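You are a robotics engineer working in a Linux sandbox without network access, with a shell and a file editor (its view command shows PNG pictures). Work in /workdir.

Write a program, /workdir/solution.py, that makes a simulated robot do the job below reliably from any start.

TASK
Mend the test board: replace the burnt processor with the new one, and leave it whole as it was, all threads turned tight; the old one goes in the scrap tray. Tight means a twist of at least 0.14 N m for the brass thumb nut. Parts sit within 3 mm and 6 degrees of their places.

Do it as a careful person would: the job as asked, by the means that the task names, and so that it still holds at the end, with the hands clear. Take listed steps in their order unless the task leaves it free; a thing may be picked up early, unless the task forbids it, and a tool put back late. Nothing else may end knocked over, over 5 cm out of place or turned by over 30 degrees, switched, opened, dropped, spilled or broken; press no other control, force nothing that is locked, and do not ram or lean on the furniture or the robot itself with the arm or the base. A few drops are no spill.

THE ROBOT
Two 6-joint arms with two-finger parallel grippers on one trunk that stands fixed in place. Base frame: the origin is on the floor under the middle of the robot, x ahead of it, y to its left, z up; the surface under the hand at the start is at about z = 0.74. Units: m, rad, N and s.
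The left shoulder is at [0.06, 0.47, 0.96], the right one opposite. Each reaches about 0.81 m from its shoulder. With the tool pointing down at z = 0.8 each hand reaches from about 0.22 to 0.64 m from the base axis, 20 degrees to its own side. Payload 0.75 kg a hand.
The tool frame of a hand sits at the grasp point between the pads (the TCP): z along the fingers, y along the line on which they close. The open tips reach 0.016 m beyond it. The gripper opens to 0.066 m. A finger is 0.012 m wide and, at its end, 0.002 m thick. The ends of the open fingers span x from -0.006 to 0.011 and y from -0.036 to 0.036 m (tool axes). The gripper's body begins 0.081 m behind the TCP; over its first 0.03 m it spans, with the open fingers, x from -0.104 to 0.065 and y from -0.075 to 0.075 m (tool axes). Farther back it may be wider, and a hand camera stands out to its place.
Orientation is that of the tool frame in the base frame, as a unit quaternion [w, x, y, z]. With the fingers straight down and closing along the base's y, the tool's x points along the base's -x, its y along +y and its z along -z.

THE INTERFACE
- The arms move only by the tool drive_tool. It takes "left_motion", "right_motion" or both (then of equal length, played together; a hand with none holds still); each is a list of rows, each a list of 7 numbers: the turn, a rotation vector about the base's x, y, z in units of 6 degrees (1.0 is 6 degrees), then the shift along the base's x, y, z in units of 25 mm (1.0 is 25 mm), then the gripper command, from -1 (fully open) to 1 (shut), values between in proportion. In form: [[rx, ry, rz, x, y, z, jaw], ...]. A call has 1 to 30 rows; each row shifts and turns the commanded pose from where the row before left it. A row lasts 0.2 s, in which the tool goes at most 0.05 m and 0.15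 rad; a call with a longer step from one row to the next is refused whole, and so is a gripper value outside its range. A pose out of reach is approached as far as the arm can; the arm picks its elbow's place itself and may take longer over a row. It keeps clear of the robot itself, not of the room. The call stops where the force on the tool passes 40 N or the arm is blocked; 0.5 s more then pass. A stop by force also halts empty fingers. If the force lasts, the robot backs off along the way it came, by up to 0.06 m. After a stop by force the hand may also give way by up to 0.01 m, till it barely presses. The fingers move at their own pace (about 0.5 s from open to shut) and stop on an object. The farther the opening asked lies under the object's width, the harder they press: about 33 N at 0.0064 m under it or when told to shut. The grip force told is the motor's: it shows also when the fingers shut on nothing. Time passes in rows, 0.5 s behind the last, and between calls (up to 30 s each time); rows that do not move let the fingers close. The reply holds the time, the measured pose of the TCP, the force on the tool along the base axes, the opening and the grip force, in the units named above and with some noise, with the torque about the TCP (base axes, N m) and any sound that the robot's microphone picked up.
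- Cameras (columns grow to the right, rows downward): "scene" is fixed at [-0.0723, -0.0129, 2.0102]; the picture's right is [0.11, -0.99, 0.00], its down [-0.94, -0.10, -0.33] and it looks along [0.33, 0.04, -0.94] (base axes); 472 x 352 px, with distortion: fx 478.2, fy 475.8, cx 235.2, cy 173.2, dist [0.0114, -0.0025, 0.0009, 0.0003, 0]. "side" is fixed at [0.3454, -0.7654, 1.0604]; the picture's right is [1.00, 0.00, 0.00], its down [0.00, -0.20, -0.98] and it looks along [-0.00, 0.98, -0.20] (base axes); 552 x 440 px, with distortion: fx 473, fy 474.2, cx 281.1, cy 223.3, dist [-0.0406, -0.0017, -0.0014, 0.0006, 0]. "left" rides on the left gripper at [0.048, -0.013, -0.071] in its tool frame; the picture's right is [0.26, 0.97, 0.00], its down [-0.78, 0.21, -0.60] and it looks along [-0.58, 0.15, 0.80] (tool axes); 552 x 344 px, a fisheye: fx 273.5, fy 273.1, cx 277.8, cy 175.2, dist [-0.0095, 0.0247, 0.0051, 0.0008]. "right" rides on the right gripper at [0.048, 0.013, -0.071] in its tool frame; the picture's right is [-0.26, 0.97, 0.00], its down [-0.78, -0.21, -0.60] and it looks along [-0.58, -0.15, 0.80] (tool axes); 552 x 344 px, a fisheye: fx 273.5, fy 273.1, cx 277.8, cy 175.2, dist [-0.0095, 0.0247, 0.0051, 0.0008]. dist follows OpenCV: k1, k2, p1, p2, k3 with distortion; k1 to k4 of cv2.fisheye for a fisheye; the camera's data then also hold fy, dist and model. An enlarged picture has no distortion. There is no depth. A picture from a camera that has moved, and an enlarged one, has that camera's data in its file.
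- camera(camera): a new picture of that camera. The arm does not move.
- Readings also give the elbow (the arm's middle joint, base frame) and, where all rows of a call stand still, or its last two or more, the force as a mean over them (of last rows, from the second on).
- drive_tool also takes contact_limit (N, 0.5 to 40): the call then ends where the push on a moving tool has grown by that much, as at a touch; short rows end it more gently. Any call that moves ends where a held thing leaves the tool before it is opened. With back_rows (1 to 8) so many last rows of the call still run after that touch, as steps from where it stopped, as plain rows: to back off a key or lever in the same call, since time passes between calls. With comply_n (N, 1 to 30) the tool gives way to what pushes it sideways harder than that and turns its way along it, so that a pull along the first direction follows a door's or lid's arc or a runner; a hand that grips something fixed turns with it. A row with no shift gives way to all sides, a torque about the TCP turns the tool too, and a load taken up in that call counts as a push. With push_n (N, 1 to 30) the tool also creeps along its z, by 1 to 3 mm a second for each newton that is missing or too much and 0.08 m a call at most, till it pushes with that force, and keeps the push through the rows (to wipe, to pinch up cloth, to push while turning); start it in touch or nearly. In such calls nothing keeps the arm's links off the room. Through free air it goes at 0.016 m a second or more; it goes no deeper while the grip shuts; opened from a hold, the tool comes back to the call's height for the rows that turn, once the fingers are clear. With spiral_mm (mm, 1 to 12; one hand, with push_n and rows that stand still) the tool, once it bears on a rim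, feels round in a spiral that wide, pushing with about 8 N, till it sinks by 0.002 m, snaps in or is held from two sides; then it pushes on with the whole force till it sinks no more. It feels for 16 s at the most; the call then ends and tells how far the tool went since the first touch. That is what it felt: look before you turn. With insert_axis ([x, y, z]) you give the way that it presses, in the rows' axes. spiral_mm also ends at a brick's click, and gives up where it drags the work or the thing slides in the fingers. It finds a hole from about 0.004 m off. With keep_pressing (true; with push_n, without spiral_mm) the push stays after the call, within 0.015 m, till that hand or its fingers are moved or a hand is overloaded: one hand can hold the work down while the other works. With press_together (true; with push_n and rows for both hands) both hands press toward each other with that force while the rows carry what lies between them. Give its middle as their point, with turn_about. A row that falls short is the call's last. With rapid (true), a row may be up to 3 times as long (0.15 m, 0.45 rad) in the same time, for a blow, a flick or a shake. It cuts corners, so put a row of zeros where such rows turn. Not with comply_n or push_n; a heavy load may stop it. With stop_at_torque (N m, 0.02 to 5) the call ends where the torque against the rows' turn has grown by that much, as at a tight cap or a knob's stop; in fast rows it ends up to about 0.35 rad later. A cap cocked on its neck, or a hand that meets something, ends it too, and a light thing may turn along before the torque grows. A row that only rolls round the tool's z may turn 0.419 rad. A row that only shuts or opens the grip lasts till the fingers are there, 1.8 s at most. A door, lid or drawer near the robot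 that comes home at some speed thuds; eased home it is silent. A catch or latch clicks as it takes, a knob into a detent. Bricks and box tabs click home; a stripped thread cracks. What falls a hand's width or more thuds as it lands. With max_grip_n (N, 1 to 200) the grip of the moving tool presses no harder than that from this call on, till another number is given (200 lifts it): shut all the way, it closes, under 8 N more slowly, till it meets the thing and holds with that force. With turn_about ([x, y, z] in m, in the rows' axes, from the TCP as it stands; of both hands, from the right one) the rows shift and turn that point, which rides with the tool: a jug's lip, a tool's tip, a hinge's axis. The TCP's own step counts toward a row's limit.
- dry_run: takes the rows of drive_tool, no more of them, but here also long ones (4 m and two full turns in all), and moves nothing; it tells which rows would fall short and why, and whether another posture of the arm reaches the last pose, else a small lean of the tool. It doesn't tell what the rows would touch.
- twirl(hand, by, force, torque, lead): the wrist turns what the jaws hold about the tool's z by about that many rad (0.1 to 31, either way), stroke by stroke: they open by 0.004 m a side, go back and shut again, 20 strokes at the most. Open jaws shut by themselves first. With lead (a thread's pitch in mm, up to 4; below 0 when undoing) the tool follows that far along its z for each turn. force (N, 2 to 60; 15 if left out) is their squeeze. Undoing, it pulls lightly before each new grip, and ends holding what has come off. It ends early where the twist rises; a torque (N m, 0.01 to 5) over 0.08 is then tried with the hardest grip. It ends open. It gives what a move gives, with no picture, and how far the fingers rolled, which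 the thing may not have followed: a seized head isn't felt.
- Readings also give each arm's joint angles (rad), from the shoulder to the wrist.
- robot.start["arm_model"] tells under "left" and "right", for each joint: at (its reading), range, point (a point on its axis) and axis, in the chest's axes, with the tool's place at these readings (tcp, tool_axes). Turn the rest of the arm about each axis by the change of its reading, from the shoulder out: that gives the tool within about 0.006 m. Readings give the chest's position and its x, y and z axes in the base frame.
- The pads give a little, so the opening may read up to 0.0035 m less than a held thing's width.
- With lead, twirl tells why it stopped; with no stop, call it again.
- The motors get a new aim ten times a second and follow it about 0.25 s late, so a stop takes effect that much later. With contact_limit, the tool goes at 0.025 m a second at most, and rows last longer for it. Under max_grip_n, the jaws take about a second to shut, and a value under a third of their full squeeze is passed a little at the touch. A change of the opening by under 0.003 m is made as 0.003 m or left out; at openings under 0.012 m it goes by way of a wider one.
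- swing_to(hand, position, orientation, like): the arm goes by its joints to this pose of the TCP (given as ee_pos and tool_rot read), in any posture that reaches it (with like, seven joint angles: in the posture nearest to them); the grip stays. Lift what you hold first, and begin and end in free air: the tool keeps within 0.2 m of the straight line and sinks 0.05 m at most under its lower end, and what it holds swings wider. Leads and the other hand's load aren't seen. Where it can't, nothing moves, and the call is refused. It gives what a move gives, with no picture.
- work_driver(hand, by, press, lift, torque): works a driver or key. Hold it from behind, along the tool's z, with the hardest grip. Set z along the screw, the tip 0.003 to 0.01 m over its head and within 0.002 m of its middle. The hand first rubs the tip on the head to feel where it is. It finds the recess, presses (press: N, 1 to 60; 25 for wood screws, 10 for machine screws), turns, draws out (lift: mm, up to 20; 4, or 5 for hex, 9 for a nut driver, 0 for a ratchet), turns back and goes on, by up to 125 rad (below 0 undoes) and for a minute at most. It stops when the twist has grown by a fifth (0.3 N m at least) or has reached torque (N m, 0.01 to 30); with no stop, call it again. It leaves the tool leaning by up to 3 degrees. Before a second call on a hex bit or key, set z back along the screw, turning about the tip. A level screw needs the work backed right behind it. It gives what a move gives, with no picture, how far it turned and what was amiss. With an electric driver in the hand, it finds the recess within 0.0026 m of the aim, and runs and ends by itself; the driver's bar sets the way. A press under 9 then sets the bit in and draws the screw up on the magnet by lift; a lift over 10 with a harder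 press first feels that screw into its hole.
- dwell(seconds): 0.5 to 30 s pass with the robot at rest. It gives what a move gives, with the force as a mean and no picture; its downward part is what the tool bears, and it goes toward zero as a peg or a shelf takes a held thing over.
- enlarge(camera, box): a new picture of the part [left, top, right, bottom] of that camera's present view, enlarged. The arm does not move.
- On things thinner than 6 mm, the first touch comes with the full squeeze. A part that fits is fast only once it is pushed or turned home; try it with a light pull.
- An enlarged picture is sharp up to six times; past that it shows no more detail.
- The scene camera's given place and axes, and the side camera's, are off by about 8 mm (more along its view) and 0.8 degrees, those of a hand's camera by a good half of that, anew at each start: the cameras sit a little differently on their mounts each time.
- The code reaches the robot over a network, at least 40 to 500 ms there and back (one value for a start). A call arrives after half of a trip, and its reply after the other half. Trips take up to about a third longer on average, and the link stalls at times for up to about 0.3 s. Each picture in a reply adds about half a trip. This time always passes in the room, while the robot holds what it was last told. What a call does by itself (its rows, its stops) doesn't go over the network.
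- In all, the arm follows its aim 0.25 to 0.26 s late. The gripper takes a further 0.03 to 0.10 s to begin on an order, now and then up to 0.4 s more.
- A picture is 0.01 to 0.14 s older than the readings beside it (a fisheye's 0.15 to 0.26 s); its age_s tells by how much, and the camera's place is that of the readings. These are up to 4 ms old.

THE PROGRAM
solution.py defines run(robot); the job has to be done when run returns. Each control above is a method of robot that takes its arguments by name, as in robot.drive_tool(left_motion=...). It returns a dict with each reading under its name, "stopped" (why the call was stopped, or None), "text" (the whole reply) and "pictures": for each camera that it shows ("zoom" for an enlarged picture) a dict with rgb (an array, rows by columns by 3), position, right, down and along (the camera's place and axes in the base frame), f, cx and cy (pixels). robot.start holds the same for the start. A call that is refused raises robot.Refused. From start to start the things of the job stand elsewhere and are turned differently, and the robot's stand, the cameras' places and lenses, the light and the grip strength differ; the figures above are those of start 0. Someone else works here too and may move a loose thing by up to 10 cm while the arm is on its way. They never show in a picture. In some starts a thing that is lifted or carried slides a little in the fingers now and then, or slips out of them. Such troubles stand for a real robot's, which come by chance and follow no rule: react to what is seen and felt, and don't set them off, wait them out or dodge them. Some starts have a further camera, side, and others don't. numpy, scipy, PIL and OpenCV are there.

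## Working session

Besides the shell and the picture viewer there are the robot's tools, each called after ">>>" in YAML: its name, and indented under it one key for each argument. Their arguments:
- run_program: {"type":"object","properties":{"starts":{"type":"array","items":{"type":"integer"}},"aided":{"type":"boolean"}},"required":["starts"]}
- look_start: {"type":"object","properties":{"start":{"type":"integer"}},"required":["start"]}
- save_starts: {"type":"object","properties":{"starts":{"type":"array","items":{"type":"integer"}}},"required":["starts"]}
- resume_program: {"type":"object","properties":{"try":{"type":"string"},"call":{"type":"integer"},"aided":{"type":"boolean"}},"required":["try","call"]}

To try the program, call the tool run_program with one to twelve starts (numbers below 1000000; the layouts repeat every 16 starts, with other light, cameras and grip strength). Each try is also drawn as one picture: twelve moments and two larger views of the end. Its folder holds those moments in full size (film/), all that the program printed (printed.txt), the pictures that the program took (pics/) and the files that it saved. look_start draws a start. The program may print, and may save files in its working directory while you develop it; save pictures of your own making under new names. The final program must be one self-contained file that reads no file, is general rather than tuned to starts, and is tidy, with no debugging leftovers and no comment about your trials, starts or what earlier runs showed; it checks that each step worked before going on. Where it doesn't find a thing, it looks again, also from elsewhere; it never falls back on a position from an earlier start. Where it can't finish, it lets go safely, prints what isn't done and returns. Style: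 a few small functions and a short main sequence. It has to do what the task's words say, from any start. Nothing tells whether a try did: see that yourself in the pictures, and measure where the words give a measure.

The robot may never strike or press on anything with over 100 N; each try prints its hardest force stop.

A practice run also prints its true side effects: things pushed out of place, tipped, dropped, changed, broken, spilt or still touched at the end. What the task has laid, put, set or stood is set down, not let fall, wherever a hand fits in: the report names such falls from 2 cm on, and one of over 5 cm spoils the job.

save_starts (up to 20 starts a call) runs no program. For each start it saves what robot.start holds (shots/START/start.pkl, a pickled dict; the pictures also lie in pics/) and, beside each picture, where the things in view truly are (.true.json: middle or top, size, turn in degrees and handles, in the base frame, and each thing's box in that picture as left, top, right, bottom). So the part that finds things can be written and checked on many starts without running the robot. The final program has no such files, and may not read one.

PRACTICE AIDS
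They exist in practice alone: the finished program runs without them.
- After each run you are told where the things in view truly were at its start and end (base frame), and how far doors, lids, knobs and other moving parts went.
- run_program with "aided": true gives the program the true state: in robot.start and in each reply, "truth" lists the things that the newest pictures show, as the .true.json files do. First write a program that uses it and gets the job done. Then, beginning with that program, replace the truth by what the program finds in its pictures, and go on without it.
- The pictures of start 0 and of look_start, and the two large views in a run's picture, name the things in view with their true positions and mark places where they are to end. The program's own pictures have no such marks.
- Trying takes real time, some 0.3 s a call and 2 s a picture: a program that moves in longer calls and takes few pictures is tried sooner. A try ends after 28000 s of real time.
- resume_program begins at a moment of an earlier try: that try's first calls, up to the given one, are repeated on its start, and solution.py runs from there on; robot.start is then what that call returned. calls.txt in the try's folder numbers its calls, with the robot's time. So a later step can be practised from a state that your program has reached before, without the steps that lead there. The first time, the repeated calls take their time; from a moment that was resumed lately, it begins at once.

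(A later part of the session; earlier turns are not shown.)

```bash
cd /workdir && cat src/c_arm.py
```

```text
# ---------------------------------------------------------------- the arms

JOINTS = [0, 1, 3, 4, 5, 6]
STRAIGHT_ELBOW = 0.196
STEADY_ELBOW = 0.65  # stretched farther than this, the arm follows its command badly


class Arm:
    """One arm: its joints' readings, their errors, and moves that allow for friction."""

    def __init__(self, robot, side, bench):
        self.robot, self.side, self.bench = robot, side, bench
        self.sign = 1 if side == "left" else -1
        model, chest = robot.start["arm_model"][side], np.array(robot.start["chest position"])
        self.mirror = np.array([self.sign, 1, 1, self.sign, 1, self.sign])
        self.zero = np.array(model["at"])[JOINTS] * self.mirror
        self.points = np.array(model["point"])[JOINTS] + chest
        self.axes = np.array([a / norm(a) for a in np.array(model["axis"])[JOINTS]]) * self.mirror[:, None]
        self.limits = np.array(model["range"])[JOINTS] + np.outer([5, 1, 5, 5, 5, 6], (0.01, -0.01))
        self.limits[2, 0] = STEADY_ELBOW
        self.home = frame_of_axes(model["tcp"] + chest, model["tool_axes"])
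        self.lens = View(robot.start["pictures"][side])
        self.mount = inv(self.home) @ self.lens.pose
        self.gain = 1.0
        self.rest = self.out_of_sight(np.array(robot.start["pictures"]["scene"]["position"]))
        self.error = np.zeros(15)
        self.doubt = np.diag(np.r_[np.array([1.2, 1.2, 1.5, 2.5, 2.5, 4]) * DEG, np.array([20, 20, 4]) * MM,
                                   np.array([1.5, 1, 0.01]) * MM, np.array([0.5, 0.5, 0.01]) * DEG] ** 2)
        self.aim = None
        self.bias = np.zeros((2, 6))
        self.opening = OPEN
        self.read(robot.start)
        self.last_seen = self.joints
        self.ready = False

    def read(self, reply):
        self.reply = reply
        self.width = reply[self.side + "_grip_width"]
        turn = Rotation.from_quat(np.roll(reply[self.side + "_tool_rot"], -1)).as_rotvec()
        self.joints = self.descend_on(frame(reply[self.side + "_ee_pos"], turn),
                                      np.array(reply[self.side + "_joint angles"])[JOINTS] * self.mirror)[0]

    def chain(self, joints):
        """The tool's pose in the base frame, and how it turns and shifts with each joint."""
        pose, axes, points = np.eye(4), [], []
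        for axis, point, angle in zip(self.axes, self.points, joints - self.zero):
            axes.append(pose[:3, :3] @ axis)
            points.append(carry(pose, point))
            link = frame(turn=axis * angle)
            link[:3, 3] = point - link[:3, :3] @ point
            pose = pose @ link
        pose = pose @ self.home
        return pose, np.c_[axes, np.cross(axes, pose[:3, 3] - points)].T

    def pose(self, joints=None, error=None):
        """Where the tool truly is, in the board's frame."""
        joints = self.joints if joints is None else joints
        error = self.error if error is None else error
        flange = self.bench.base @ self.chain(joints + error[:6])[0]
        return nudged(flange, error[6:9]) @ frame(error[9:12], error[12:])

    def descend_on(self, goal, joints):
        """Joint angles that bring the chain to a pose in the base frame, and the miss that is left."""
        for _ in range(25):
            pose, jacobian = self.chain(joints)
            miss = gap(goal, pose)
            if norm(miss) < 2e-6:
                break
            step = np.linalg.solve(jacobian.T @ jacobian + 1e-5 * np.eye(6), jacobian.T @ miss)
            joints = joints + step / max(1, abs(step[:5]).max() / 0.4)
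            joints[2] = max(joints[2], STRAIGHT_ELBOW + 0.05)
        return joints, norm(miss)

    def exact(self, goal):
        """The readings at which the tool truly has this pose, or None if it is out of reach."""
        goal = inv(self.bench.base) @ nudged(goal @ inv(frame(self.error[9:12], self.error[12:])), -self.error[6:9])
        offset = goal[:2, 3] - self.points[0, :2]
        joints, miss = self.descend_on(goal, np.array([-np.arctan2(offset[1], offset[0]), 0.5, 1.4, 0, 1.3, 0]))
        joints -= self.error[:6]
        joints[5] = np.clip(wrapped(joints[5]), *self.limits[5])
        inside = (joints >= self.limits[:, 0]).all() and (joints <= self.limits[:, 1]).all()
        return joints if inside and miss < 1e-4 else None

    def distance(self, places):
        return norm((places - carry(self.bench.base, self.points[0]))[..., :2], axis=-1)

    def outward(self, pose):
        away = pose[:3, 3] - carry(self.bench.base, self.points[0])
        return away * (1, 1, 0) / norm(away[:2])

    def leaning(self, goal, lean, depth=TIP):
        """The goal, leaning outward about the point that lies so deep beyond the TCP."""
        pivot = frame((0, 0, depth))
        return nudged(goal @ pivot, turn=np.cross(self.outward(goal), (0, 0, lean))) @ inv(pivot)

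    def lean_for(self, goal, depth=TIP):
        """The least lean with which the goal is within reach."""
        def reaches(lean):
            return self.exact(self.leaning(goal, lean, depth)) is not None

        least, most = 0.0, next(filter(reaches, np.radians([0, 1, 4, 10, 20, 30, 40])), np.inf)
        while 0.05 * DEG < most - least < np.inf:
            lean = (least + most) / 2
            least, most = (least, lean) if reaches(lean) else (lean, most)
        return most

    def reaching(self, goal, depth=TIP):
        lean = self.lean_for(goal, depth)
        if lean == np.inf:
            raise Trouble(f"the {self.side} arm does not reach its goal")
        return self.leaning(goal, lean, depth)

    def clearance(self, pose, width):
        """How far the gripper stays from the arm's column and the platform on which it stands."""
        points = carry(self.chain(self.exact(pose))[0], gripper(width))
        above = np.maximum(points[:, 0] - PLATFORM_FRONT, points[:, 2] - PLATFORM_TOP)
        return np.minimum(above, norm((points - self.points[0])[:, :2], axis=1) - COLUMN).min()

    def solve(self, goal):
        return self.exact(self.reaching(goal))

    def lead(self, joints, way=0):
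        """The command at which the joints come to rest at these angles, when they arrive going this way."""
        reach = norm(self.chain(joints)[0][:2, 3] - self.points[0, :2])
        back, forth = self.bias + 1e-3 * np.array([[-2.2, -72 * reach, -13, -2.2, -3.8, -3],
                                                   [2.2, -8 * reach, 0, 2.2, 3.8, 3]])
        return joints + (back + forth) / 2 + way * (forth - back) / 2

    def swing(self, aim):
        """Go by the joints; unlike the rows, this names the command outright."""
        pose = self.chain(aim)[0]
        self.read(self.robot.swing_to(hand=self.side, position=pose[:3, 3].tolist(),
                                      orientation=np.roll(Rotation.from_matrix(pose[:3, :3]).as_quat(), 1).tolist(),
                                      like=np.insert(aim * self.mirror, 2, 0).tolist()))
        self.aim = self.joints if self.reply["stopped"] else aim

    def settle(self):
        """Aim anew at where the arm is; close to the robot's body that is refused, and it backs away first."""
        for _ in range(8):
            with suppress(self.robot.Refused):
                return self.swing(self.lead(self.joints))
            self.send([[0, 0, 0, 0.4, 0, 0.1]])
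        raise Trouble(f"the {self.side} arm is hemmed in")

    def send(self, rows):
        jaw = float(np.clip(1 - 2 * self.opening / OPEN, -1, 1))
        self.read(self.robot.drive_tool(**{self.side + "_motion": [[*row, jaw] for row in rows]}))
        return self.reply["stopped"]

    def drive(self, aims):
        """Send joint commands as rows."""
        poses = [self.chain(aim)[0] for aim in (self.aim, *aims)]
        steps = [gap(after, before) / np.repeat([6 * DEG, 0.025], 3) for before, after in zip(poses, poses[1:])]
        rows = []
        for step, before, after in zip(steps, (self.aim, *aims), aims):
            count = int(max(norm(step[:3]) / (1.4 if (after - before)[:5].any() else 3.8), norm(step[3:]) / 1.9)) + 1
            rows += [(step / count).tolist()] * count
        for first in range(0, len(rows), 30):
            stopped = self.send(rows[first:first + 30])
            if stopped:
                self.aim = self.joints
                self.settle()
                raise Trouble(stopped)
        self.aim = aims[-1]

    def play(self, path):
        """Drive through joint waypoints, each joint aimed past its point by what its friction holds back."""
        at, way, aims = self.joints, np.zeros(6), []
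        for joints in path:
            moving = abs(joints - at) > 0.0006
            way, at = np.where(moving, np.sign(joints - at), way), np.where(moving, joints, at)
            aims.append(self.lead(joints, way))
        self.drive(aims)

    def line(self, goal, stride):
        """Poses along a straight line from here to the goal."""
        start, end = self.pose(), self.solve(goal)
        shift = goal[:3, 3] - start[:3, 3]
        count = int(max(norm(shift) / stride, abs(end - self.joints).max() / min(5 * stride, 0.1)) + 1)
        poses = []
        for share in np.arange(count) / count:
            poses.append(self.pose(self.joints + share * (end - self.joints)))
            poses[-1][:3, 3] = start[:3, 3] + share * shift
        return poses + [goal]

    def move(self, goal, stride=0.02):
        self.play([self.solve(pose) for pose in self.line(goal, stride)[1:]])

    def travel(self, goal, stride=0.03):
        """A long move; its rows let the command drift, so it is named anew at the end."""
        self.move(goal, stride)
        self.settle()

    def grip(self, opening):
        self.opening = opening
        self.drive([self.aim])

    def roll(self, angle, step=0.35):
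        """Turn the last joint alone to this angle."""
        count = int(abs(angle - self.aim[5]) / step) + 1
        self.drive(np.linspace(self.aim, np.r_[self.aim[:5], angle], count + 1)[1:])

    def relax(self, share=0.3):
        """Bring the command of the three big joints back within their friction, so they neither press nor creep."""
        low, high = (self.lead(self.joints, way * np.array([1, share, 0.8, 0, 0, 0])) for way in (-1, 1))
        aim = np.r_[np.clip(self.aim, low, high)[:3], self.aim[3:]]
        if abs(aim - self.aim).max() > 0.003:
            self.drive([aim])

    def trim(self, goal, across=0.6 * MM, up=2 * MM):
        """Take up what friction has left of a move, by the elbow and the wrist alone unless that tilts the tool."""
        end = self.solve(goal)
        goal = self.pose(end)
        self.relax()
        for _ in range(12):
            miss = gap(goal, self.pose())
            step = self.steering(miss, abs(miss[5]) > up)
            if norm(gap(goal, self.pose(self.joints + step))[:3]) > 1.3 * DEG:
                change = end - self.joints
                self.play([end])
                self.bias += 0.4 * np.clip(end - self.joints, -0.008, 0.008) * [change < -0.002, change > 0.002]
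                self.relax()
            elif norm(miss[3:5]) < across and abs(miss[5]) <= up:
                return
            else:
                self.drive([self.aim + 0.8 * step])
            if abs(self.aim - self.joints)[3:5].max() > 0.045:
                raise Trouble(f"the {self.side} hand is held back")

    def steering(self, miss, with_height=False):
        """The turns of the wrist's joints that take up a miss sideways, and of the elbow for the height."""
        first, last = (2, 6) if with_height else (3, 5)
        jacobian = self.chain(self.joints)[1][2:last, first:]
        return np.r_[np.zeros(first), np.linalg.solve(jacobian, (miss * (0, 0, 0.5, 1, 1, 1))[2:last])]

    def sink(self, goal, way=UP, press=3 * MM):
        """Go down along a line toward a pose in short steps, until it is reached or the hand bears on something."""
        plan, steer, lags = self.joints, np.zeros(6), [0.0, 0.0]
        while self.pose()[2, 3] > goal[2, 3] + MM:
            lag, height = lags[-1] - np.median(lags), self.pose()[2, 3]
            if lag > 3 * press or lag > press and self.reply[self.side + "_force"][2] > 5:
                return
            step = np.linalg.solve(self.chain(plan)[1], np.r_[0, 0, 0, -2 * MM * way / way[2]])
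            plan = plan + step
            self.drive([self.lead(plan, np.sign(np.round(step / 0.0006))) + steer])
            lags.append(self.pose()[2, 3] - self.pose(plan)[2, 3])
            if self.pose()[2, 3] < height - MM:
                steer += 0.7 * self.steering(gap(at_height(goal, self.pose()[2, 3], way), self.pose()))
            else:
                steer[3:] -= step[3:]

    def snap(self, box=None):
        """A picture from the hand, whole or enlarged, placed by the arm's present error."""
        if box is None:
            view = View(self.robot.camera(camera=self.side)["pictures"][self.side], self.gain)
        else:
            view = View(self.robot.enlarge(camera=self.side, box=box)["pictures"]["zoom"], self.gain)
        view.pose = self.pose() @ self.mount
        return view

    def box_round(self, points):
        self.lens.pose = self.pose() @ self.mount
        return self.lens.box_round(points)

    def locate(self):
        """Correct the arm's error by the board's print; tells whether the print was seen."""
        self.read(self.robot.dwell(seconds=0.5))
        box = self.box_round(carry(upright(0, 0, PCB), cuboid(0.19, 0.19, 0, 0)))
        view = self.snap(box if max(box[2] - box[0], box[3] - box[1]) < 260 else None)
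        travel = np.minimum(abs(self.joints - self.last_seen), 1.0)
        drift = 0.001 + 0.006 * travel[:5].max() + 0.005 * travel
        self.doubt += np.diag(np.r_[drift, [0.2 * MM] * 3, np.zeros(6)] ** 2)
        self.last_seen = self.joints
        weight, start = np.linalg.cholesky(inv(self.doubt)).T, self.error
        pixel = view.focus[0] / self.lens.focus[0]

        def misses(error):
            offsets = view.project(pairs[0], self.pose(error=error) @ self.mount) - pairs[1]
            return np.r_[softened(offsets.ravel() / pixel, 0.5) / 0.6, weight @ (error - start)]

        for reach in (150 if self.doubt[6, 6] > 2e-4 else 30, 8, 3):
            pairs = match_print(view, self.bench.known, reach)
            if pairs is None:
                self.error = start
                return False
            fit = least_squares(misses, self.error, x_scale=0.01)
            self.error = fit.x
            view.pose = self.pose() @ self.mount
        self.doubt = inv(fit.jac.T @ fit.jac)
        return True

    def find_fingers(self):
        """Learn how the camera sits on the hand from the fingertips' outline at two openings."""
        shots = []
        for opening in (0.02, 0.055):
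            self.grip(opening)
            view = self.snap([150, 40, 400, 240])
            shots += [(view, finger(self.width, side)) for side in (-1, 1)]
        scores = [-blurred(view.rgb.max(-1), 1.0) for view, _ in shots]

        def mounted(x):
            return frame(guess + x[:3], x[3:]) @ self.mount

        for guess in sorted(product((0, -8 * MM, 8 * MM), repeat=3), key=norm):
            x, match = fit_outlines(scores, lambda x: [view.project(corners, mounted(x)) for view, corners in shots],
                                    np.r_[[5 * MM] * 3, [0.15 * DEG] * 3], (45, 30, 20, 12, 6, 3, 2))
            if match > 0.48:
                self.mount = mounted(x)
                return True
        return False

    def out_of_sight(self, camera):
        """A pose in the base frame at which the arm does not hide the bench from the fixed camera."""
        sight = WORKPLACE - camera

        def aside(pose):
            rays = carry(pose, np.outer(np.linspace(0, -0.25, 6), UP)) - camera
            return min(np.min(norm(np.cross(rays, sight), axis=1) / norm(rays, axis=1)), 0.44)

        return max((upright(*self.points[0, :2], 0, bearing * DEG * self.sign) @ downward(0.245, 0, 1.02)
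                    for bearing in (12, -80, 50)), key=aside)

    def resting_place(self):
        return self.bench.base @ self.rest

    def calibrate(self):
        """Tie the camera to the fingers, and the joints' readings to the board."""
        shoulder = carry(self.bench.base, self.points[0])[:2]
        facing = np.arctan2(-shoulder[1], -shoulder[0])

        def look_from(distance, height, turn):
            x, y = shoulder * max(distance / norm(shoulder), 1 - 0.56 / norm(shoulder))
            self.travel(downward(x, y, height, facing + turn))
            return True

        if not any(look_from(distance, 0.88, 0) and self.find_fingers() for distance in (0.22, 0.17, 0.27)):
            raise Trouble(f"the {self.side} camera does not see its fingers")
        self.opening = OPEN
        if not any([look_from(0.035, 0.91, turn) and self.locate() for turn in (0, -1.5, 1.5)]):
            raise Trouble(f"the {self.side} camera does not see the board")
        self.gain = self.gain * self.snap().balance()
        self.ready = True
```

```bash
cd /workdir && cat src/f_job.py
```

```text
# ---------------------------------------------------------------- the job

TILES = [upright(x, y, TABLE) for y in (-0.2, 0, 0.2, -0.4) for x in (-0.13, 0.03)]
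MAT = grid(upright(-0.04, 0, TABLE), 0.36, 1.5 * MM)
ATTEMPTS = 10


class Job:
    """The steps of the repair. Each begins by looking where its part is, so that it can be tried again."""

    def __init__(self, robot):
        self.robot = robot
        self.bench = Bench(robot)
        self.hands = [Hand(robot, side, self.bench) for side in ("left", "right")]
        self.tray = Tray("scrap tray", TILES[1])
        self.nuts = [Nut(name, stud, self.tray) for name, stud in zip(("left nut", "right nut"), STUDS)]
        self.block = Block("finned block", SEAT)
        self.bar = Bar("clamp bar", SEAT @ SLOT)
        self.burnt = Chip("burnt processor", SOCKET, burnt=True)
        self.fresh = Chip("new processor", TILES[0], burnt=False)
        self.block_place = self.spare = None
        self.bench.parts = [*self.nuts, self.block, self.burnt, self.fresh, self.tray]

    def take_stock(self):
        for hand in self.hands:
            hand.swing(hand.lead(hand.solve(hand.resting_place())))
        self.bench.map_board()
        self.find(self.fresh)
        self.find(self.tray)
        offset = self.use(self.nearest_hand(STUDS[0])).error[6:9].copy()
        self.bench.base = nudged(self.bench.base, offset)
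        for hand in self.hands:
            hand.error[6:9] -= offset * hand.ready
        self.block_place = self.set_aside(self.block, [self.nearest_hand(SEAT)], (-0.14, 0.04))

    def clear_view(self, but=None):
        for hand in self.hands:
            if hand is not but and apart(hand.pose(), hand.resting_place()) > 0.03:
                hand.rise()
                hand.travel(hand.resting_place())

    def nearest_hand(self, pose):
        """In a near tie it is the hand of that side of the board, which leans clear of the block."""
        return min(self.hands, key=lambda hand: hand.distance(pose[:3, 3]) - 0.1 * hand.sign * pose[1, 3])

    def other(self, hand):
        return self.hands[hand is self.hands[0]]

    def use(self, hand):
        self.clear_view(but=hand)
        if not hand.ready:
            hand.calibrate()
        return hand

    def look_from_afar(self, tile):
        self.clear_view()
        return self.bench.zoom(carry(tile, cuboid(0.28, 0.28, 0, 0)))

    def look_by_hand(self, tile):
        hand = self.use(self.nearest_hand(tile))
        hand.hover(downward(*tile[:2, 3], 0, np.pi) @ frame((-0.04, 0, 0)), 0.95)
        return hand.snap(hand.box_round(carry(tile, cylinder(0.16, 0, 0))))

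    def sightings(self, part, look, tile):
        """Where a look at a tile shows the part, nearest first, apart from its twin and from known decoys."""
        view = look(tile)
        twins = [twin.ground() for twin in self.bench.parts if type(twin) is type(part) and twin is not part]
        others = [at_height(other, tile[2, 3], (view.pose - other)[:3, 3]) for other in twins + part.decoys]
        return sorted((pose for pose in part.sight(view, grid(tile, 0.14, 0.5 * MM)) if self.bench.bears(pose)
                       and all(apart(part.ground(pose), other) > 0.018 for other in others)),
                      key=lambda pose: apart(part.ground(pose), tile))

    def guesses(self, part, look):
        """Where the part may be, and within what distance: at its last place, or wherever something like it shows."""
        yield part.ground(), 6 * MM
        for tile in (at_height(part.ground(), TABLE), *TILES):
            for pose in self.sightings(part, look, tile):
                yield part.ground(pose), 0.02

    def find(self, part):
        """Look for a part with the fixed camera, then with the hands, until it shows in the middle of a picture."""
        if isinstance(part, Nut):
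            self.find(self.tray)
        for look in (self.look_from_afar, self.look_by_hand):
            for place, within in self.guesses(part, look):
                seen = self.sightings(part, look, place)
                if seen and apart(part.ground(seen[0]), place) < within:
                    part.pose = seen[0]
                    return
        part.decoys.clear()
        raise Trouble(f"the {part.name} is nowhere to be seen")

    def survey(self):
        """How much bare mat there is round each place."""
        self.clear_view()
        room = free_room(self.bench.zoom(MAT[::480, ::480].reshape(-1, 3)), MAT)
        return np.where(MAT[..., 0] < 0.1, room, 0)

    def best_place(self, room, outline, hands, near):
        """The place where all points of an outline lie on bare mat, within reach of these hands, and its worth."""
        margin = np.min([np.roll(room, -np.rint(point / (1.5 * MM)).astype(int), (0, 1)) for point in outline], 0)
        beyond = np.max([abs(hand.distance(MAT) - 0.425) for hand in hands], 0) - 0.145
        worth = np.minimum(margin, 0.03) - 0.04 * norm(MAT[..., :2] - near, axis=-1) - 0.5 * np.maximum(beyond, 0)
        worth[(margin < 0.008) | (beyond > 0.05) | (MAT[..., 0] > 0.02)] = -np.inf
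        worth[self.bench.ahead(MAT) < ROOM_TO_ROLL] = -np.inf
        return upright(*MAT.reshape(-1, 3)[worth.argmax()]), worth.max()

    def set_aside(self, part, hands, near):
        """Choose where a part goes to wait, or when something goes wrong; nuts leave room for the block."""
        room = self.survey()
        if isinstance(part, Nut):
            room = np.minimum(room, norm((MAT - self.block_place[:3, 3]) * (1, 0.6, 0), axis=-1) - 0.045)
        self.spare, worth = self.best_place(room, part.outline, hands, near)
        if worth == -np.inf:
            raise Trouble(f"there is no room for the {part.name}")
        return self.spare

    def turning_place(self, part, hand):
        """A hand, this one if it may be, and a place on the mat where it can lean over a part to tip it."""
        room = self.survey()
        mat = cv2.convexHull(MAT[room > 0][:, :2].astype(np.float32))
        free = (room > 0.025) & (self.bench.ahead(MAT) > ROOM_TO_ROLL) & (MAT[..., 0] < 0.05)
        spots = sorted(MAT[::14, ::14][free[::14, ::14]], key=lambda spot: norm(spot - part.pose[:3, 3]))
        for hand, spot, yaw in product((hand, self.other(hand)), spots, np.arange(0, 360, 15) * DEG):
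            place = upright(*spot, yaw)
            wrist = carry(place, (-0.15, 0, 0))[:2].tolist()
            if cv2.pointPolygonTest(mat, wrist, False) > 0 and hand.can_topple(part, place):
                return hand, place
        raise Trouble(f"there is no room to turn the {part.name} over")

    def hand_over(self, part, taker):
        """Have the other hand lay a part on the mat where this one reaches it, if there is such a place."""
        try:
            place = part.laid(self.set_aside(part, self.hands, part.pose[:2, 3]))
        except Trouble:
            return
        giver = self.use(self.other(taker))
        giver.pick(part, place)
        giver.park(place)
        self.find(part)

    def fetch(self, part, hand, target):
        self.find(part)
        own, others = (arm.lean_for(part.pose @ part.grips[0]) for arm in (hand, self.other(hand)))
        if own > others + 2 * DEG or sum(part.misses.values()) % 4 == 3 and others < 15 * DEG:
            self.hand_over(part, hand)
        self.spare = part.ground()
        if on_board(part.pose) or isinstance(part, Chip):
            self.set_aside(part, [hand], part.pose[:2, 3])
        self.use(hand).pick(part, target)

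    def inspect(self, part, hand):
        self.use(hand).spot(part, hand.rolled(downward(*part.ground()[:2, 3], HOVER), 0))

    def find_nut(self, nut, stud):
        """Near its stud, only a close look tells whether a nut is on it."""
        self.find(nut)
        if apart(nut.pose, stud) < 0.07:
            self.inspect(nut, self.nearest_hand(stud))

    def take_off_nut(self, nut, stud):
        self.find_nut(nut, stud)
        hand = self.nearest_hand(nut.pose)
        place = self.set_aside(nut, [hand], (-0.06, 2.5 * stud[1, 3]))
        if on_stud(nut.pose):
            self.use(hand).reach_for(nut, stud, -STROKE)
            hand.unscrew(nut)
        elif on_board(nut.pose):
            self.use(hand).pick(nut, place)
        if hand.part:
            hand.park(nut.laid(place))

    def take_off_block(self):
        self.find(self.block)
        if on_board(self.block.pose):
            hand = self.nearest_hand(SEAT)
            place = self.set_aside(self.block, [hand], self.block_place[:2, 3])
            self.use(hand).pick(self.block, place)
            hand.park(place)

    def scrap_chip(self):
        self.find(self.tray)
        self.find(self.burnt)
        if apart(self.burnt.pose, self.tray.pose) < 0.035:
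            return
        hand = self.nearest_hand(self.burnt.pose)
        if hand.distance(self.tray.pose[:3, 3]) > 0.68:
            hand = self.nearest_hand(self.tray.pose)

        def place():
            middle = upright(*self.tray.pose[:2, 3], TRAY_FLOOR, wrapped(yaw_of(self.tray.pose), np.pi / 2))
            return self.burnt.laid(nudged(middle, -0.012 * hand.outward(middle)))

        self.fetch(self.burnt, hand, place())
        hand.carry_to(place())
        self.tray.pose = hand.examine(self.tray, self.tray.pose, (6, 6, 3), (1, 1, 3))
        hand.park(place(), TRAY_FLOOR)
        self.find(self.tray)
        self.find(self.burnt)
        if apart(self.burnt.pose, self.tray.pose) > 0.035:
            raise Trouble("the burnt processor is not in the tray")

    def fit_chip(self):
        hand = self.nearest_hand(SOCKET)
        self.find(self.fresh)
        if self.fresh.tipping():
            self.inspect(self.fresh, self.nearest_hand(self.fresh.pose))
        if self.fresh.tipping():
            self.stand_up(self.fresh, hand)
        self.fetch(self.fresh, hand, SOCKET)
        if self.fresh.tipping():
            raise Trouble("the new processor lies upside down")
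        hand.carry_to(SOCKET)
        hand.line_up(SOCKET, SOCKET[2, 3] + 11 * MM)
        hand.set_down(SOCKET, SOCKET[2, 3])
        hand.locate()
        self.fresh.pose = hand.examine(self.fresh, SOCKET, (2, 2, 2), (4, 4, 3))
        check_place(self.fresh, SOCKET, 1.3 * MM, 3 * DEG)

    def fit_block(self):
        """Thread the bar on its studs first, then shift the block along it into its guides."""
        hand = self.nearest_hand(SEAT)
        self.fetch(self.block, hand, SEAT)
        hand.lift()
        hand.check_hold()
        slid = self.bar.slide(hand.view_of(self.bar, self.block.pose @ SLOT, 0.02), self.block.pose @ SLOT)
        threading = SEAT @ upright(0, -slid, 0)
        hand.carry_to(threading)
        hand.line_up(threading, SEAT[2, 3] + 30 * MM)
        hand.lower(hand.resting(threading, SEAT[2, 3] + 11 * MM), 0, self.block)
        if abs(slid) > 1.5 * MM:
            hand.line_up(SEAT, SEAT[2, 3] + 11 * MM)
        hand.set_down(SEAT, SEAT[2, 3])
        hand.locate()
        self.block.pose = hand.examine(self.block, SEAT)
        self.bar.pose = hand.examine(self.bar, SEAT @ SLOT, (0.5, 3, 6), (2, 0.3, 0.5))
        check_place(self.block, SEAT, 2 * MM, 2.5 * DEG)
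        check_place(self.bar, SEAT @ SLOT, 3 * MM, 3 * DEG)

    def stand_up(self, part, hand):
        """Right a fallen part: taken aslant and set down after half a roll, it settles on its next side."""
        hand, place = self.turning_place(part, hand)
        for _ in range(2):
            self.fetch(part, hand, part.laid(place))
            self.spare, tipping = place, part.tipping()
            hand.park(part.laid(place))
            if tipping:
                hand.pick(part, part.toppled(place, tipping), [part.grip(tipping - part.leans[0])])
                hand.park(part.toppled(place, tipping))
            if tipping <= part.topple:
                return

    def fit_nut(self, nut, stud):
        """Run a nut down to just over the bar: tightened alone, it would tip the bar and the block."""
        hand = self.nearest_hand(stud)
        nut.slant = hand.rolled(stud @ nut.grip(0), 0)[2, 0]  # so it is upright even if the hand has to lean
        fallen = nut.tipping()
        self.find_nut(nut, stud)
        if (fallen or nut.tipping()) and not on_stud(nut.pose):
            self.stand_up(nut, hand)
        if on_stud(nut.pose):
            self.use(hand).reach_for(nut, stud, 0)
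            hand.close_on(nut)
            hand.comes_off(nut)
        else:
            self.fetch(nut, hand, stud)
            if nut.tipping():
                raise Trouble(f"the {nut.name} has fallen over")
        if hand.part:
            hand.carry_to(stud)
            hand.start_thread(stud)
        hand.screw_down(nut, BAR_TOP + 0.5 * MM)
        self.check_nut(hand, nut, stud)

    def tighten_nut(self, nut, stud):
        hand = self.use(self.nearest_hand(stud))
        hand.reach_for(nut, stud, STROKE)
        hand.screw_down(nut)
        self.check_nut(hand, nut, stud)

    def check_nut(self, hand, nut, stud):
        hand.locate()
        nut.pose = hand.examine(nut, stud, (0.5, 0.5, 4))
        check_place(nut, stud, 2.8 * MM, 5 * DEG)

    def recover(self):
        """Set down what is held, open the fingers and get clear."""
        for hand in self.hands:
            if hand.holds():
                hand.lift()
                here = hand.part.pose
                hand.convey(nudged(hand.pose(), np.r_[(self.spare - here)[:2, 3], 0]))
                hand.sink(raised(hand.pose(), TABLE - 0.015 - hand.lowest(hand.pose())))
                hand.part.pose = level(hand.pose() @ hand.hold)
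            if hand.pose()[2, 3] < HOVER - 0.01:
                hand.let_go()
                hand.settle()

    def persist(self, step, fresh=True):
        """Try a step again and again, each time from a safe state; tells whether it worked."""
        for attempt in range(ATTEMPTS):
            try:
                if attempt or not fresh:
                    self.recover()
                step()
                return True
            except Exception as trouble:
                print("Trouble:", trouble)
        return False

    def steps(self):
        left, right = zip(self.nuts, STUDS)
        return [("find the parts", self.take_stock),
                ("take off the left nut", lambda: self.take_off_nut(*left)),
                ("take off the right nut", lambda: self.take_off_nut(*right)),
                ("take off the finned block with its bar", self.take_off_block),
                ("put the burnt processor in the scrap tray", self.scrap_chip),
                ("fit the new processor", self.fit_chip),
                ("fit the finned block with its bar", self.fit_block),
                ("fit the left nut", lambda: self.fit_nut(*left)),
                ("fit the right nut", lambda: self.fit_nut(*right)),
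                ("tighten the right nut", lambda: self.tighten_nut(*right)),
                ("tighten the left nut", lambda: self.tighten_nut(*left)),
                ("check that the right nut is still tight", lambda: self.tighten_nut(*right)),
                ("take the hands away", self.clear_view)]


def check_place(part, goal, shift, tilt):
    if norm(gap(goal, part.pose)[3:]) > shift or tilt_of(part.pose) > tilt:
        raise Trouble(f"the {part.name} does not sit in its place")


def run(robot):
    job = Job(robot)
    steps = job.steps()
    while steps and job.persist(steps[0][1]):
        steps.pop(0)
    if steps:
        job.persist(job.clear_view, fresh=False)
        print("Not done:", "; ".join(name for name, _ in steps))
```

```bash
cd /workdir && cat src/e_hand.py
```

```text
# ---------------------------------------------------------------- handling

HOVER = 0.86
RESTS = 0.753  # the height of the other things on the mat
ROOM_TO_ROLL = 0.085  # so far ahead of the platform, the gripper may face any way
PITCH = 1 * MM
SNUG, TIGHT = 0.2, 0.3  # motor torques; the joint's friction takes up to a third of them
ROLL_STIFFNESS = 7.0


class Hand(Arm):
    """An arm that takes parts and sets them down; hold is the held part's pose in the tool frame."""
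    part = hold = pinch = None

    def view_of(self, part, pose, margin):
        return self.snap(self.box_round(carry(pose, cylinder(part.radius + margin, 0, part.top))))

    def fingers(self, pose, length=0.02):
        return [carry(pose, finger(self.width, side, length)) for side in (-1, 1)]

    def collision(self, part, pose, width, load=(), margin=1.5 * MM):
        """How far the fingers and their load must be raised to clear the board and the other parts."""
        sections = [carry(pose, finger(width, side, length * MM)[4:])
                    for side in (-1, 1) for length in (0, 5, 10, 20, 40)]
        others = [solid for other in self.bench.parts if other is not part for solid in other.solids(other.pose)]
        return overlap([*sections, *load], FIXTURES + others, margin)

    def at_ease(self, part, pose):
        """Whether the gripper is clear of all but a part, and the wrist is neither straight nor at its stop."""
        points = carry(pose, gripper(part.opening))
        headroom = [points[abs(points[:, :2]).max(1) < 0.09, 2] - 0.805] + [
            points[norm((points - other.pose[:3, 3])[:, :2], axis=1) < other.radius + 0.015, 2] - TABLE - other.top
            for other in self.bench.parts if other is not part]
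        joints = self.exact(pose) if (np.concatenate(headroom) > 0.008).all() else None
        return (joints is not None and joints[2] < 2.7 and joints[4] > 0.4 and abs(joints[5]) < STROKE
                and self.clearance(pose, part.opening) > 0.012)

    def can_topple(self, part, place):
        """Whether the hand is at ease as it comes aslant to a part, rolls half a turn with it, and draws back."""
        ends = [pose(place, np.pi) @ part.grip(np.pi - part.leans[0]) for pose in (part.tipped, part.toppled)]
        return (all(self.at_ease(part, end @ frame((0, 0, -back))) for back in (0, 0.08) for end in ends)
                and all(self.at_ease(part, raised(self.pose(joints), 0.02))
                        for joints in np.linspace(*map(self.exact, ends), 7)[1:-1]))

    def examine(self, part, pose, shift=(2, 2, 2), turn=(1, 1, 3)):
        """The part's pose, measured where it should be within so many mm and degrees."""
        return self.best_fit(part, [pose], (*shift, *turn), pose)

    def best_fit(self, part, guesses, spread, axes):
        view, best = self.view_of(part, guesses[0], 6 * MM), (None, 0)
        for guess in guesses:
            if best[1] < 0.88:
                fit = part.fit(view, guess, spread, axes, self.fingers(self.pose(), 0.06))
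                best = fit if fit[1] > best[1] + 0.03 else best
        if best[1] < part.least_match:
            raise Trouble(f"the {part.name} is not as it should be")
        return best[0]

    def spot(self, part, goal):
        """Measure a part near its last place from over the goal, if need be from other sides."""
        self.opening, last = part.opening, part.ground()
        for turn in (0, 1.3, -1.3):
            self.hover(nudged(goal, turn=(0, 0, turn)))
            seen = part.sight(self.view_of(part, part.pose, 0.025), grid(part.ground(), part.radius + 0.03, 0.4 * MM))
            if seen:
                part.pose = min(seen, key=lambda pose: apart(pose, part.pose))
                middle = part.pose @ frame((0, 0, part.middle))
                ray = (self.pose() @ self.mount - middle)[:3, 3]
                guesses = [raised(middle, up * MM, ray) @ frame(turn=tilt) @ frame((0, 0, -part.middle))
                           for up in (0, 14, -14, 28, 42) for tilt in part.tilts]
                with suppress(Trouble):
                    part.pose = level(self.best_fit(part, guesses, (5, 5, 9, part.sway, part.sway, 4), middle))
                    return part.decoys.clear()
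        part.decoys.append(last)
        raise Trouble(f"the {part.name} is not at its last place")

    def rise(self):
        if self.pose()[2, 3] < HOVER - 0.01:
            self.move(at_height(self.pose(), HOVER), 0.015)

    def hover(self, goal, height=HOVER):
        self.rise()
        self.travel(at_height(goal, height))
        self.locate()

    def rolled(self, goal, angle):
        """The goal within reach, with the last joint at this angle."""
        return self.pose(np.r_[self.exact(self.reaching(goal, 9 * MM))[:5], angle])

    def surround(self, part, grasp, way=UP):
        """Bring the open fingers round a part; grasp() gives the tool's pose for the part's latest one."""
        if abs(self.solve(grasp())[5] - self.joints[5]) > 0.5:
            self.hover(grasp())
        above = carry(part.pose, part.body)[:, 2].max() - np.min(self.fingers(grasp()), (0, 1))[2] + 7 * MM
        self.travel(at_height(grasp(), max(grasp()[2, 3] + above + 0.015, 0.825), way))
        self.move(raised(grasp(), above, way), 0.008)
        self.locate()
        part.pose = level(self.examine(part, part.pose))
        self.trim(raised(grasp(), above, way))
        self.lower(grasp(), part.sink, part, way)

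    def lower(self, goal, beyond, part, way=UP):
        self.sink(raised(goal, -beyond, way), way)
        if (self.pose() - goal)[:3, 3] @ way * np.sign(way[2]) > part.leeway:
            raise Trouble(f"something is in the way at the {part.name}")

    def close_on(self, part):
        self.relax(1.0 if part.sink else 0.3)
        self.grip(0.0)
        self.pinch = self.width
        if abs(self.width - part.width) > 2.5 * MM:
            raise Trouble(f"the fingers missed the {part.name}")

    def strain(self, grasp):
        """How badly a pose of the tool suits: rolled far, out of reach, one finger low, near platform or bench."""
        lean = self.lean_for(grasp)
        if lean == np.inf:
            return 1000
        grasp = self.leaning(grasp, lean)
        body = carry(grasp, gripper(OPEN)[gripper(OPEN)[:, 2] < -0.05])
        return (self.exact(grasp)[5] ** 2 + lean / DEG / 2 + 25 * abs(grasp[2, 1])
                + 3 * max(8 - self.clearance(grasp, OPEN) / MM, 0) + max(0.8 - body[:, 2].min(), 0) / MM / 2)

    def pick(self, part, target, grips=None):
        """Take a part, in the grip that has room, suits the arm here and at the target, and has failed least."""
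        def cost(option):
            choice, grip = option
            return (self.strain(part.pose @ grip) + self.strain(target @ grip) + 12 * part.handicap(choice)
                    + 3 * max(self.collision(part, part.pose @ grip, part.opening) / MM, 0))

        grasp = part.pose @ min(enumerate(grips or part.grips), key=cost)[1]
        self.spot(part, downward(*grasp[:3, 3], yaw_of(grasp)))
        if isinstance(part, Nut) and on_stud(part.pose):
            raise Trouble(f"the {part.name} is on a stud")
        choice, grip = min(enumerate(grips or part.grips), key=cost)
        part.misses[choice] += 1
        self.surround(part, lambda: self.reaching(part.pose @ grip), (part.pose @ grip)[:3, 2])
        self.close_on(part)
        part.misses.clear()
        self.part, self.hold = part, inv(self.pose()) @ part.pose
        across = carry(self.hold, part.body)[:, 1]
        self.hold[1, 3] -= (across.min() + across.max()) / 2

    def resting(self, pose, height):
        """The tool's pose that holds the part over this pose, with the lowest of part and fingers at this height."""
        goal = self.reaching(at_height(pose, height) @ inv(self.hold), self.hold[2, 3])
        return raised(goal, height - self.lowest(goal))

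    def lowest(self, pose):
        return np.concatenate([carry(pose @ self.hold, self.part.body), *self.fingers(pose)])[:, 2].min()

    def holds(self):
        if self.part:
            self.part.pose = self.pose() @ self.hold
            if abs(self.width - self.pinch) > 3.5 * MM:
                self.part = None
        return self.part is not None

    def check_hold(self):
        """Make sure that the part is still held, and measure how it lies in the fingers."""
        part = self.part
        if not self.holds():
            raise Trouble(f"the {part.name} slipped from the fingers")
        slides = [nudged(part.pose, self.pose()[:3, 0] * sideways * MM - (0, 0, down * MM))
                  for down in (0, 3, 6, 9, 12) for sideways in (0, -4, 4)]
        part.pose = self.best_fit(part, slides, (3, 1, 3, 1, 4, 1), self.pose() @ frame((0, 0, 0.012)))
        self.hold = inv(self.pose()) @ part.pose

    def passing(self, pose):
        """The tool's height at which the held part passes over what lies below a pose."""
        wanting = self.collision(self.part, pose, self.width, self.part.solids(pose @ self.hold), 10 * MM)
        return pose[2, 3] + max(wanting, RESTS - self.lowest(pose)) + self.part.headroom

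    def lift(self):
        """Raise the held part; one that is stuck counts as not held."""
        goal, part, self.part = at_height(self.pose(), self.passing(self.pose())), self.part, None
        self.move(goal, 0.006)
        self.part = part

    def convey(self, goal):
        """Take the held part to over the goal, no higher than the things on the way ask for."""
        poses = self.line(goal, 0.012)
        ramps = 0.008 * abs(np.arange(len(poses)) - np.arange(len(poses))[:, None])
        heights = ([self.passing(pose) for pose in poses] - ramps).max(1)
        self.play([self.solve(at_height(pose, height)) for pose, height in zip(poses, heights)])
        self.settle()

    def carry_to(self, target):
        self.lift()
        self.check_hold()
        ahead = self.bench.ahead(self.pose()[:3, 3])
        if ahead < ROOM_TO_ROLL - 0.01:
            self.convey(nudged(self.pose(), (ROOM_TO_ROLL - ahead, 0, 0)))
        for place in self.part.route(target):
            self.convey(self.resting(place, BAR_TOP))
        self.locate()
        self.check_hold()

    def line_up(self, target, height):
        """Hold the part exactly over the target, at this height."""
        self.move(self.resting(target, height), 0.006)
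        self.locate()
        self.check_hold()
        self.trim(self.resting(target, height))

    def set_down(self, target, height):
        self.lower(self.resting(target, height), 6 * MM, self.part)
        self.part.pose = level(self.pose() @ self.hold)
        self.let_go()

    def park(self, target, height=TABLE):
        self.carry_to(target)
        self.move(self.resting(target, height + 8 * MM), 0.008)
        self.check_hold()
        self.set_down(target, height)

    def let_go(self):
        self.relax()
        self.grip(min(self.opening or self.width + 0.014, OPEN))
        self.part = None
        self.move(raised(self.pose(), 0.02, self.pose()[:3, 2]), 0.005)

    def comes_off(self, nut):
        """Pull until the gripped nut comes along or holds the hand back; tells whether it came."""
        before, aim = self.pose(), self.aim

        def risen():
            return self.pose()[2, 3] > before[2, 3] + 2.4 * MM

        for pull in (4.5, 7, 9.5):
            self.move(raised(before, pull * MM))
            if risen() or self.reply[self.side + "_force"][2] < -12:
                break
        if not risen():
            self.drive([aim])
        if risen():
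            self.part, self.hold = nut, inv(before) @ nut.pose
        return risen()

    def reach_for(self, nut, stud, angle):
        """Bring the open fingers round a nut on its stud, with the last joint at this angle."""
        def grasp():
            return self.rolled(at_height(stud, nut.pose[2, 3]) @ nut.grip(0), angle)

        self.spot(nut, grasp())
        self.surround(nut, grasp)
        nut.pose = at_height(stud, nut.pose[2, 3])

    def regrip(self, nut, angle):
        """Let go of a nut on its stud, roll back to this angle, measure its height and take it again."""
        self.relax()
        self.grip(31 * MM)
        self.roll(angle)
        self.swing(self.aim)
        self.locate()
        nut.pose = raised(nut.pose, 0.4 * (self.examine(nut, nut.pose, (0.2, 0.2, 4), (0.5, 0.5, 1)) - nut.pose)[2, 3])
        self.trim(self.rolled(nut.pose @ nut.grip(0), angle), 0.8 * MM, 2.5 * MM)
        self.close_on(nut)

    def turn(self, nut, angle):
        nut.pose = raised(nut.pose, PITCH * (angle - self.joints[5]) / 2 / np.pi)
        self.roll(angle, 0.17)

    def unscrew(self, nut):
        for _ in range(14):
            self.regrip(nut, -STROKE)
            self.turn(nut, STROKE)
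            if self.comes_off(nut):
                return
        raise Trouble(f"the {nut.name} does not come off")

    def start_thread(self, stud):
        """Press the held nut on its stud and turn until it has caught.

        Unless the nut is held aslant, the fingers close along the arm, where its jerks cannot tip the nut in them.
        """
        nut = self.part
        self.roll(0 if abs(nut.slant) > 3 * DEG else np.pi / 2)
        self.swing(self.aim)
        place = upright(*stud[:3, 3], yaw_of(self.pose() @ self.hold))
        self.line_up(place, STUD_TOP + 10 * MM)
        self.lower(self.resting(place, STUD_TOP), 6 * MM, nut)
        self.part, nut.pose = None, at_height(stud, STUD_TOP - PITCH)
        self.roll(-STROKE, 0.2)
        if self.comes_off(nut):
            raise Trouble(f"the {nut.name} does not catch its thread")

    def twist(self):
        """The clockwise torque on a nut, from the reading and from how far the last joint trails."""
        return (self.reply[self.side + "_torque"][2] + ROLL_STIFFNESS * (self.joints[5] - self.aim[5])) / 2

    def screw_down(self, nut, floor=0.0):
        """Turn a nut down to this height, or until it is tight or the fingers keep slipping round it."""
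        snug = 0
        for _ in range(16):
            self.regrip(nut, STROKE)
            for angle in np.linspace(STROKE, -STROKE, 19 if nut.pose[2, 3] < BAR_TOP + 2 * MM else 5)[1:]:
                self.turn(nut, angle)
                snug = snug + 1 if self.twist() > SNUG else 0
                if nut.pose[2, 3] < floor or snug >= (3 if self.twist() > TIGHT else 10):
                    return self.let_go()
                if snug and snug % 2 == 0 or self.width < self.pinch - 0.6 * MM:
                    break
        raise Trouble(f"the {nut.name} does not get tight")


def level(pose):
    """The pose without its tilt, if that is too small to be real."""
    return upright(*pose[:3, 3], yaw_of(pose)) if tilt_of(pose) < 4 * DEG else pose
```

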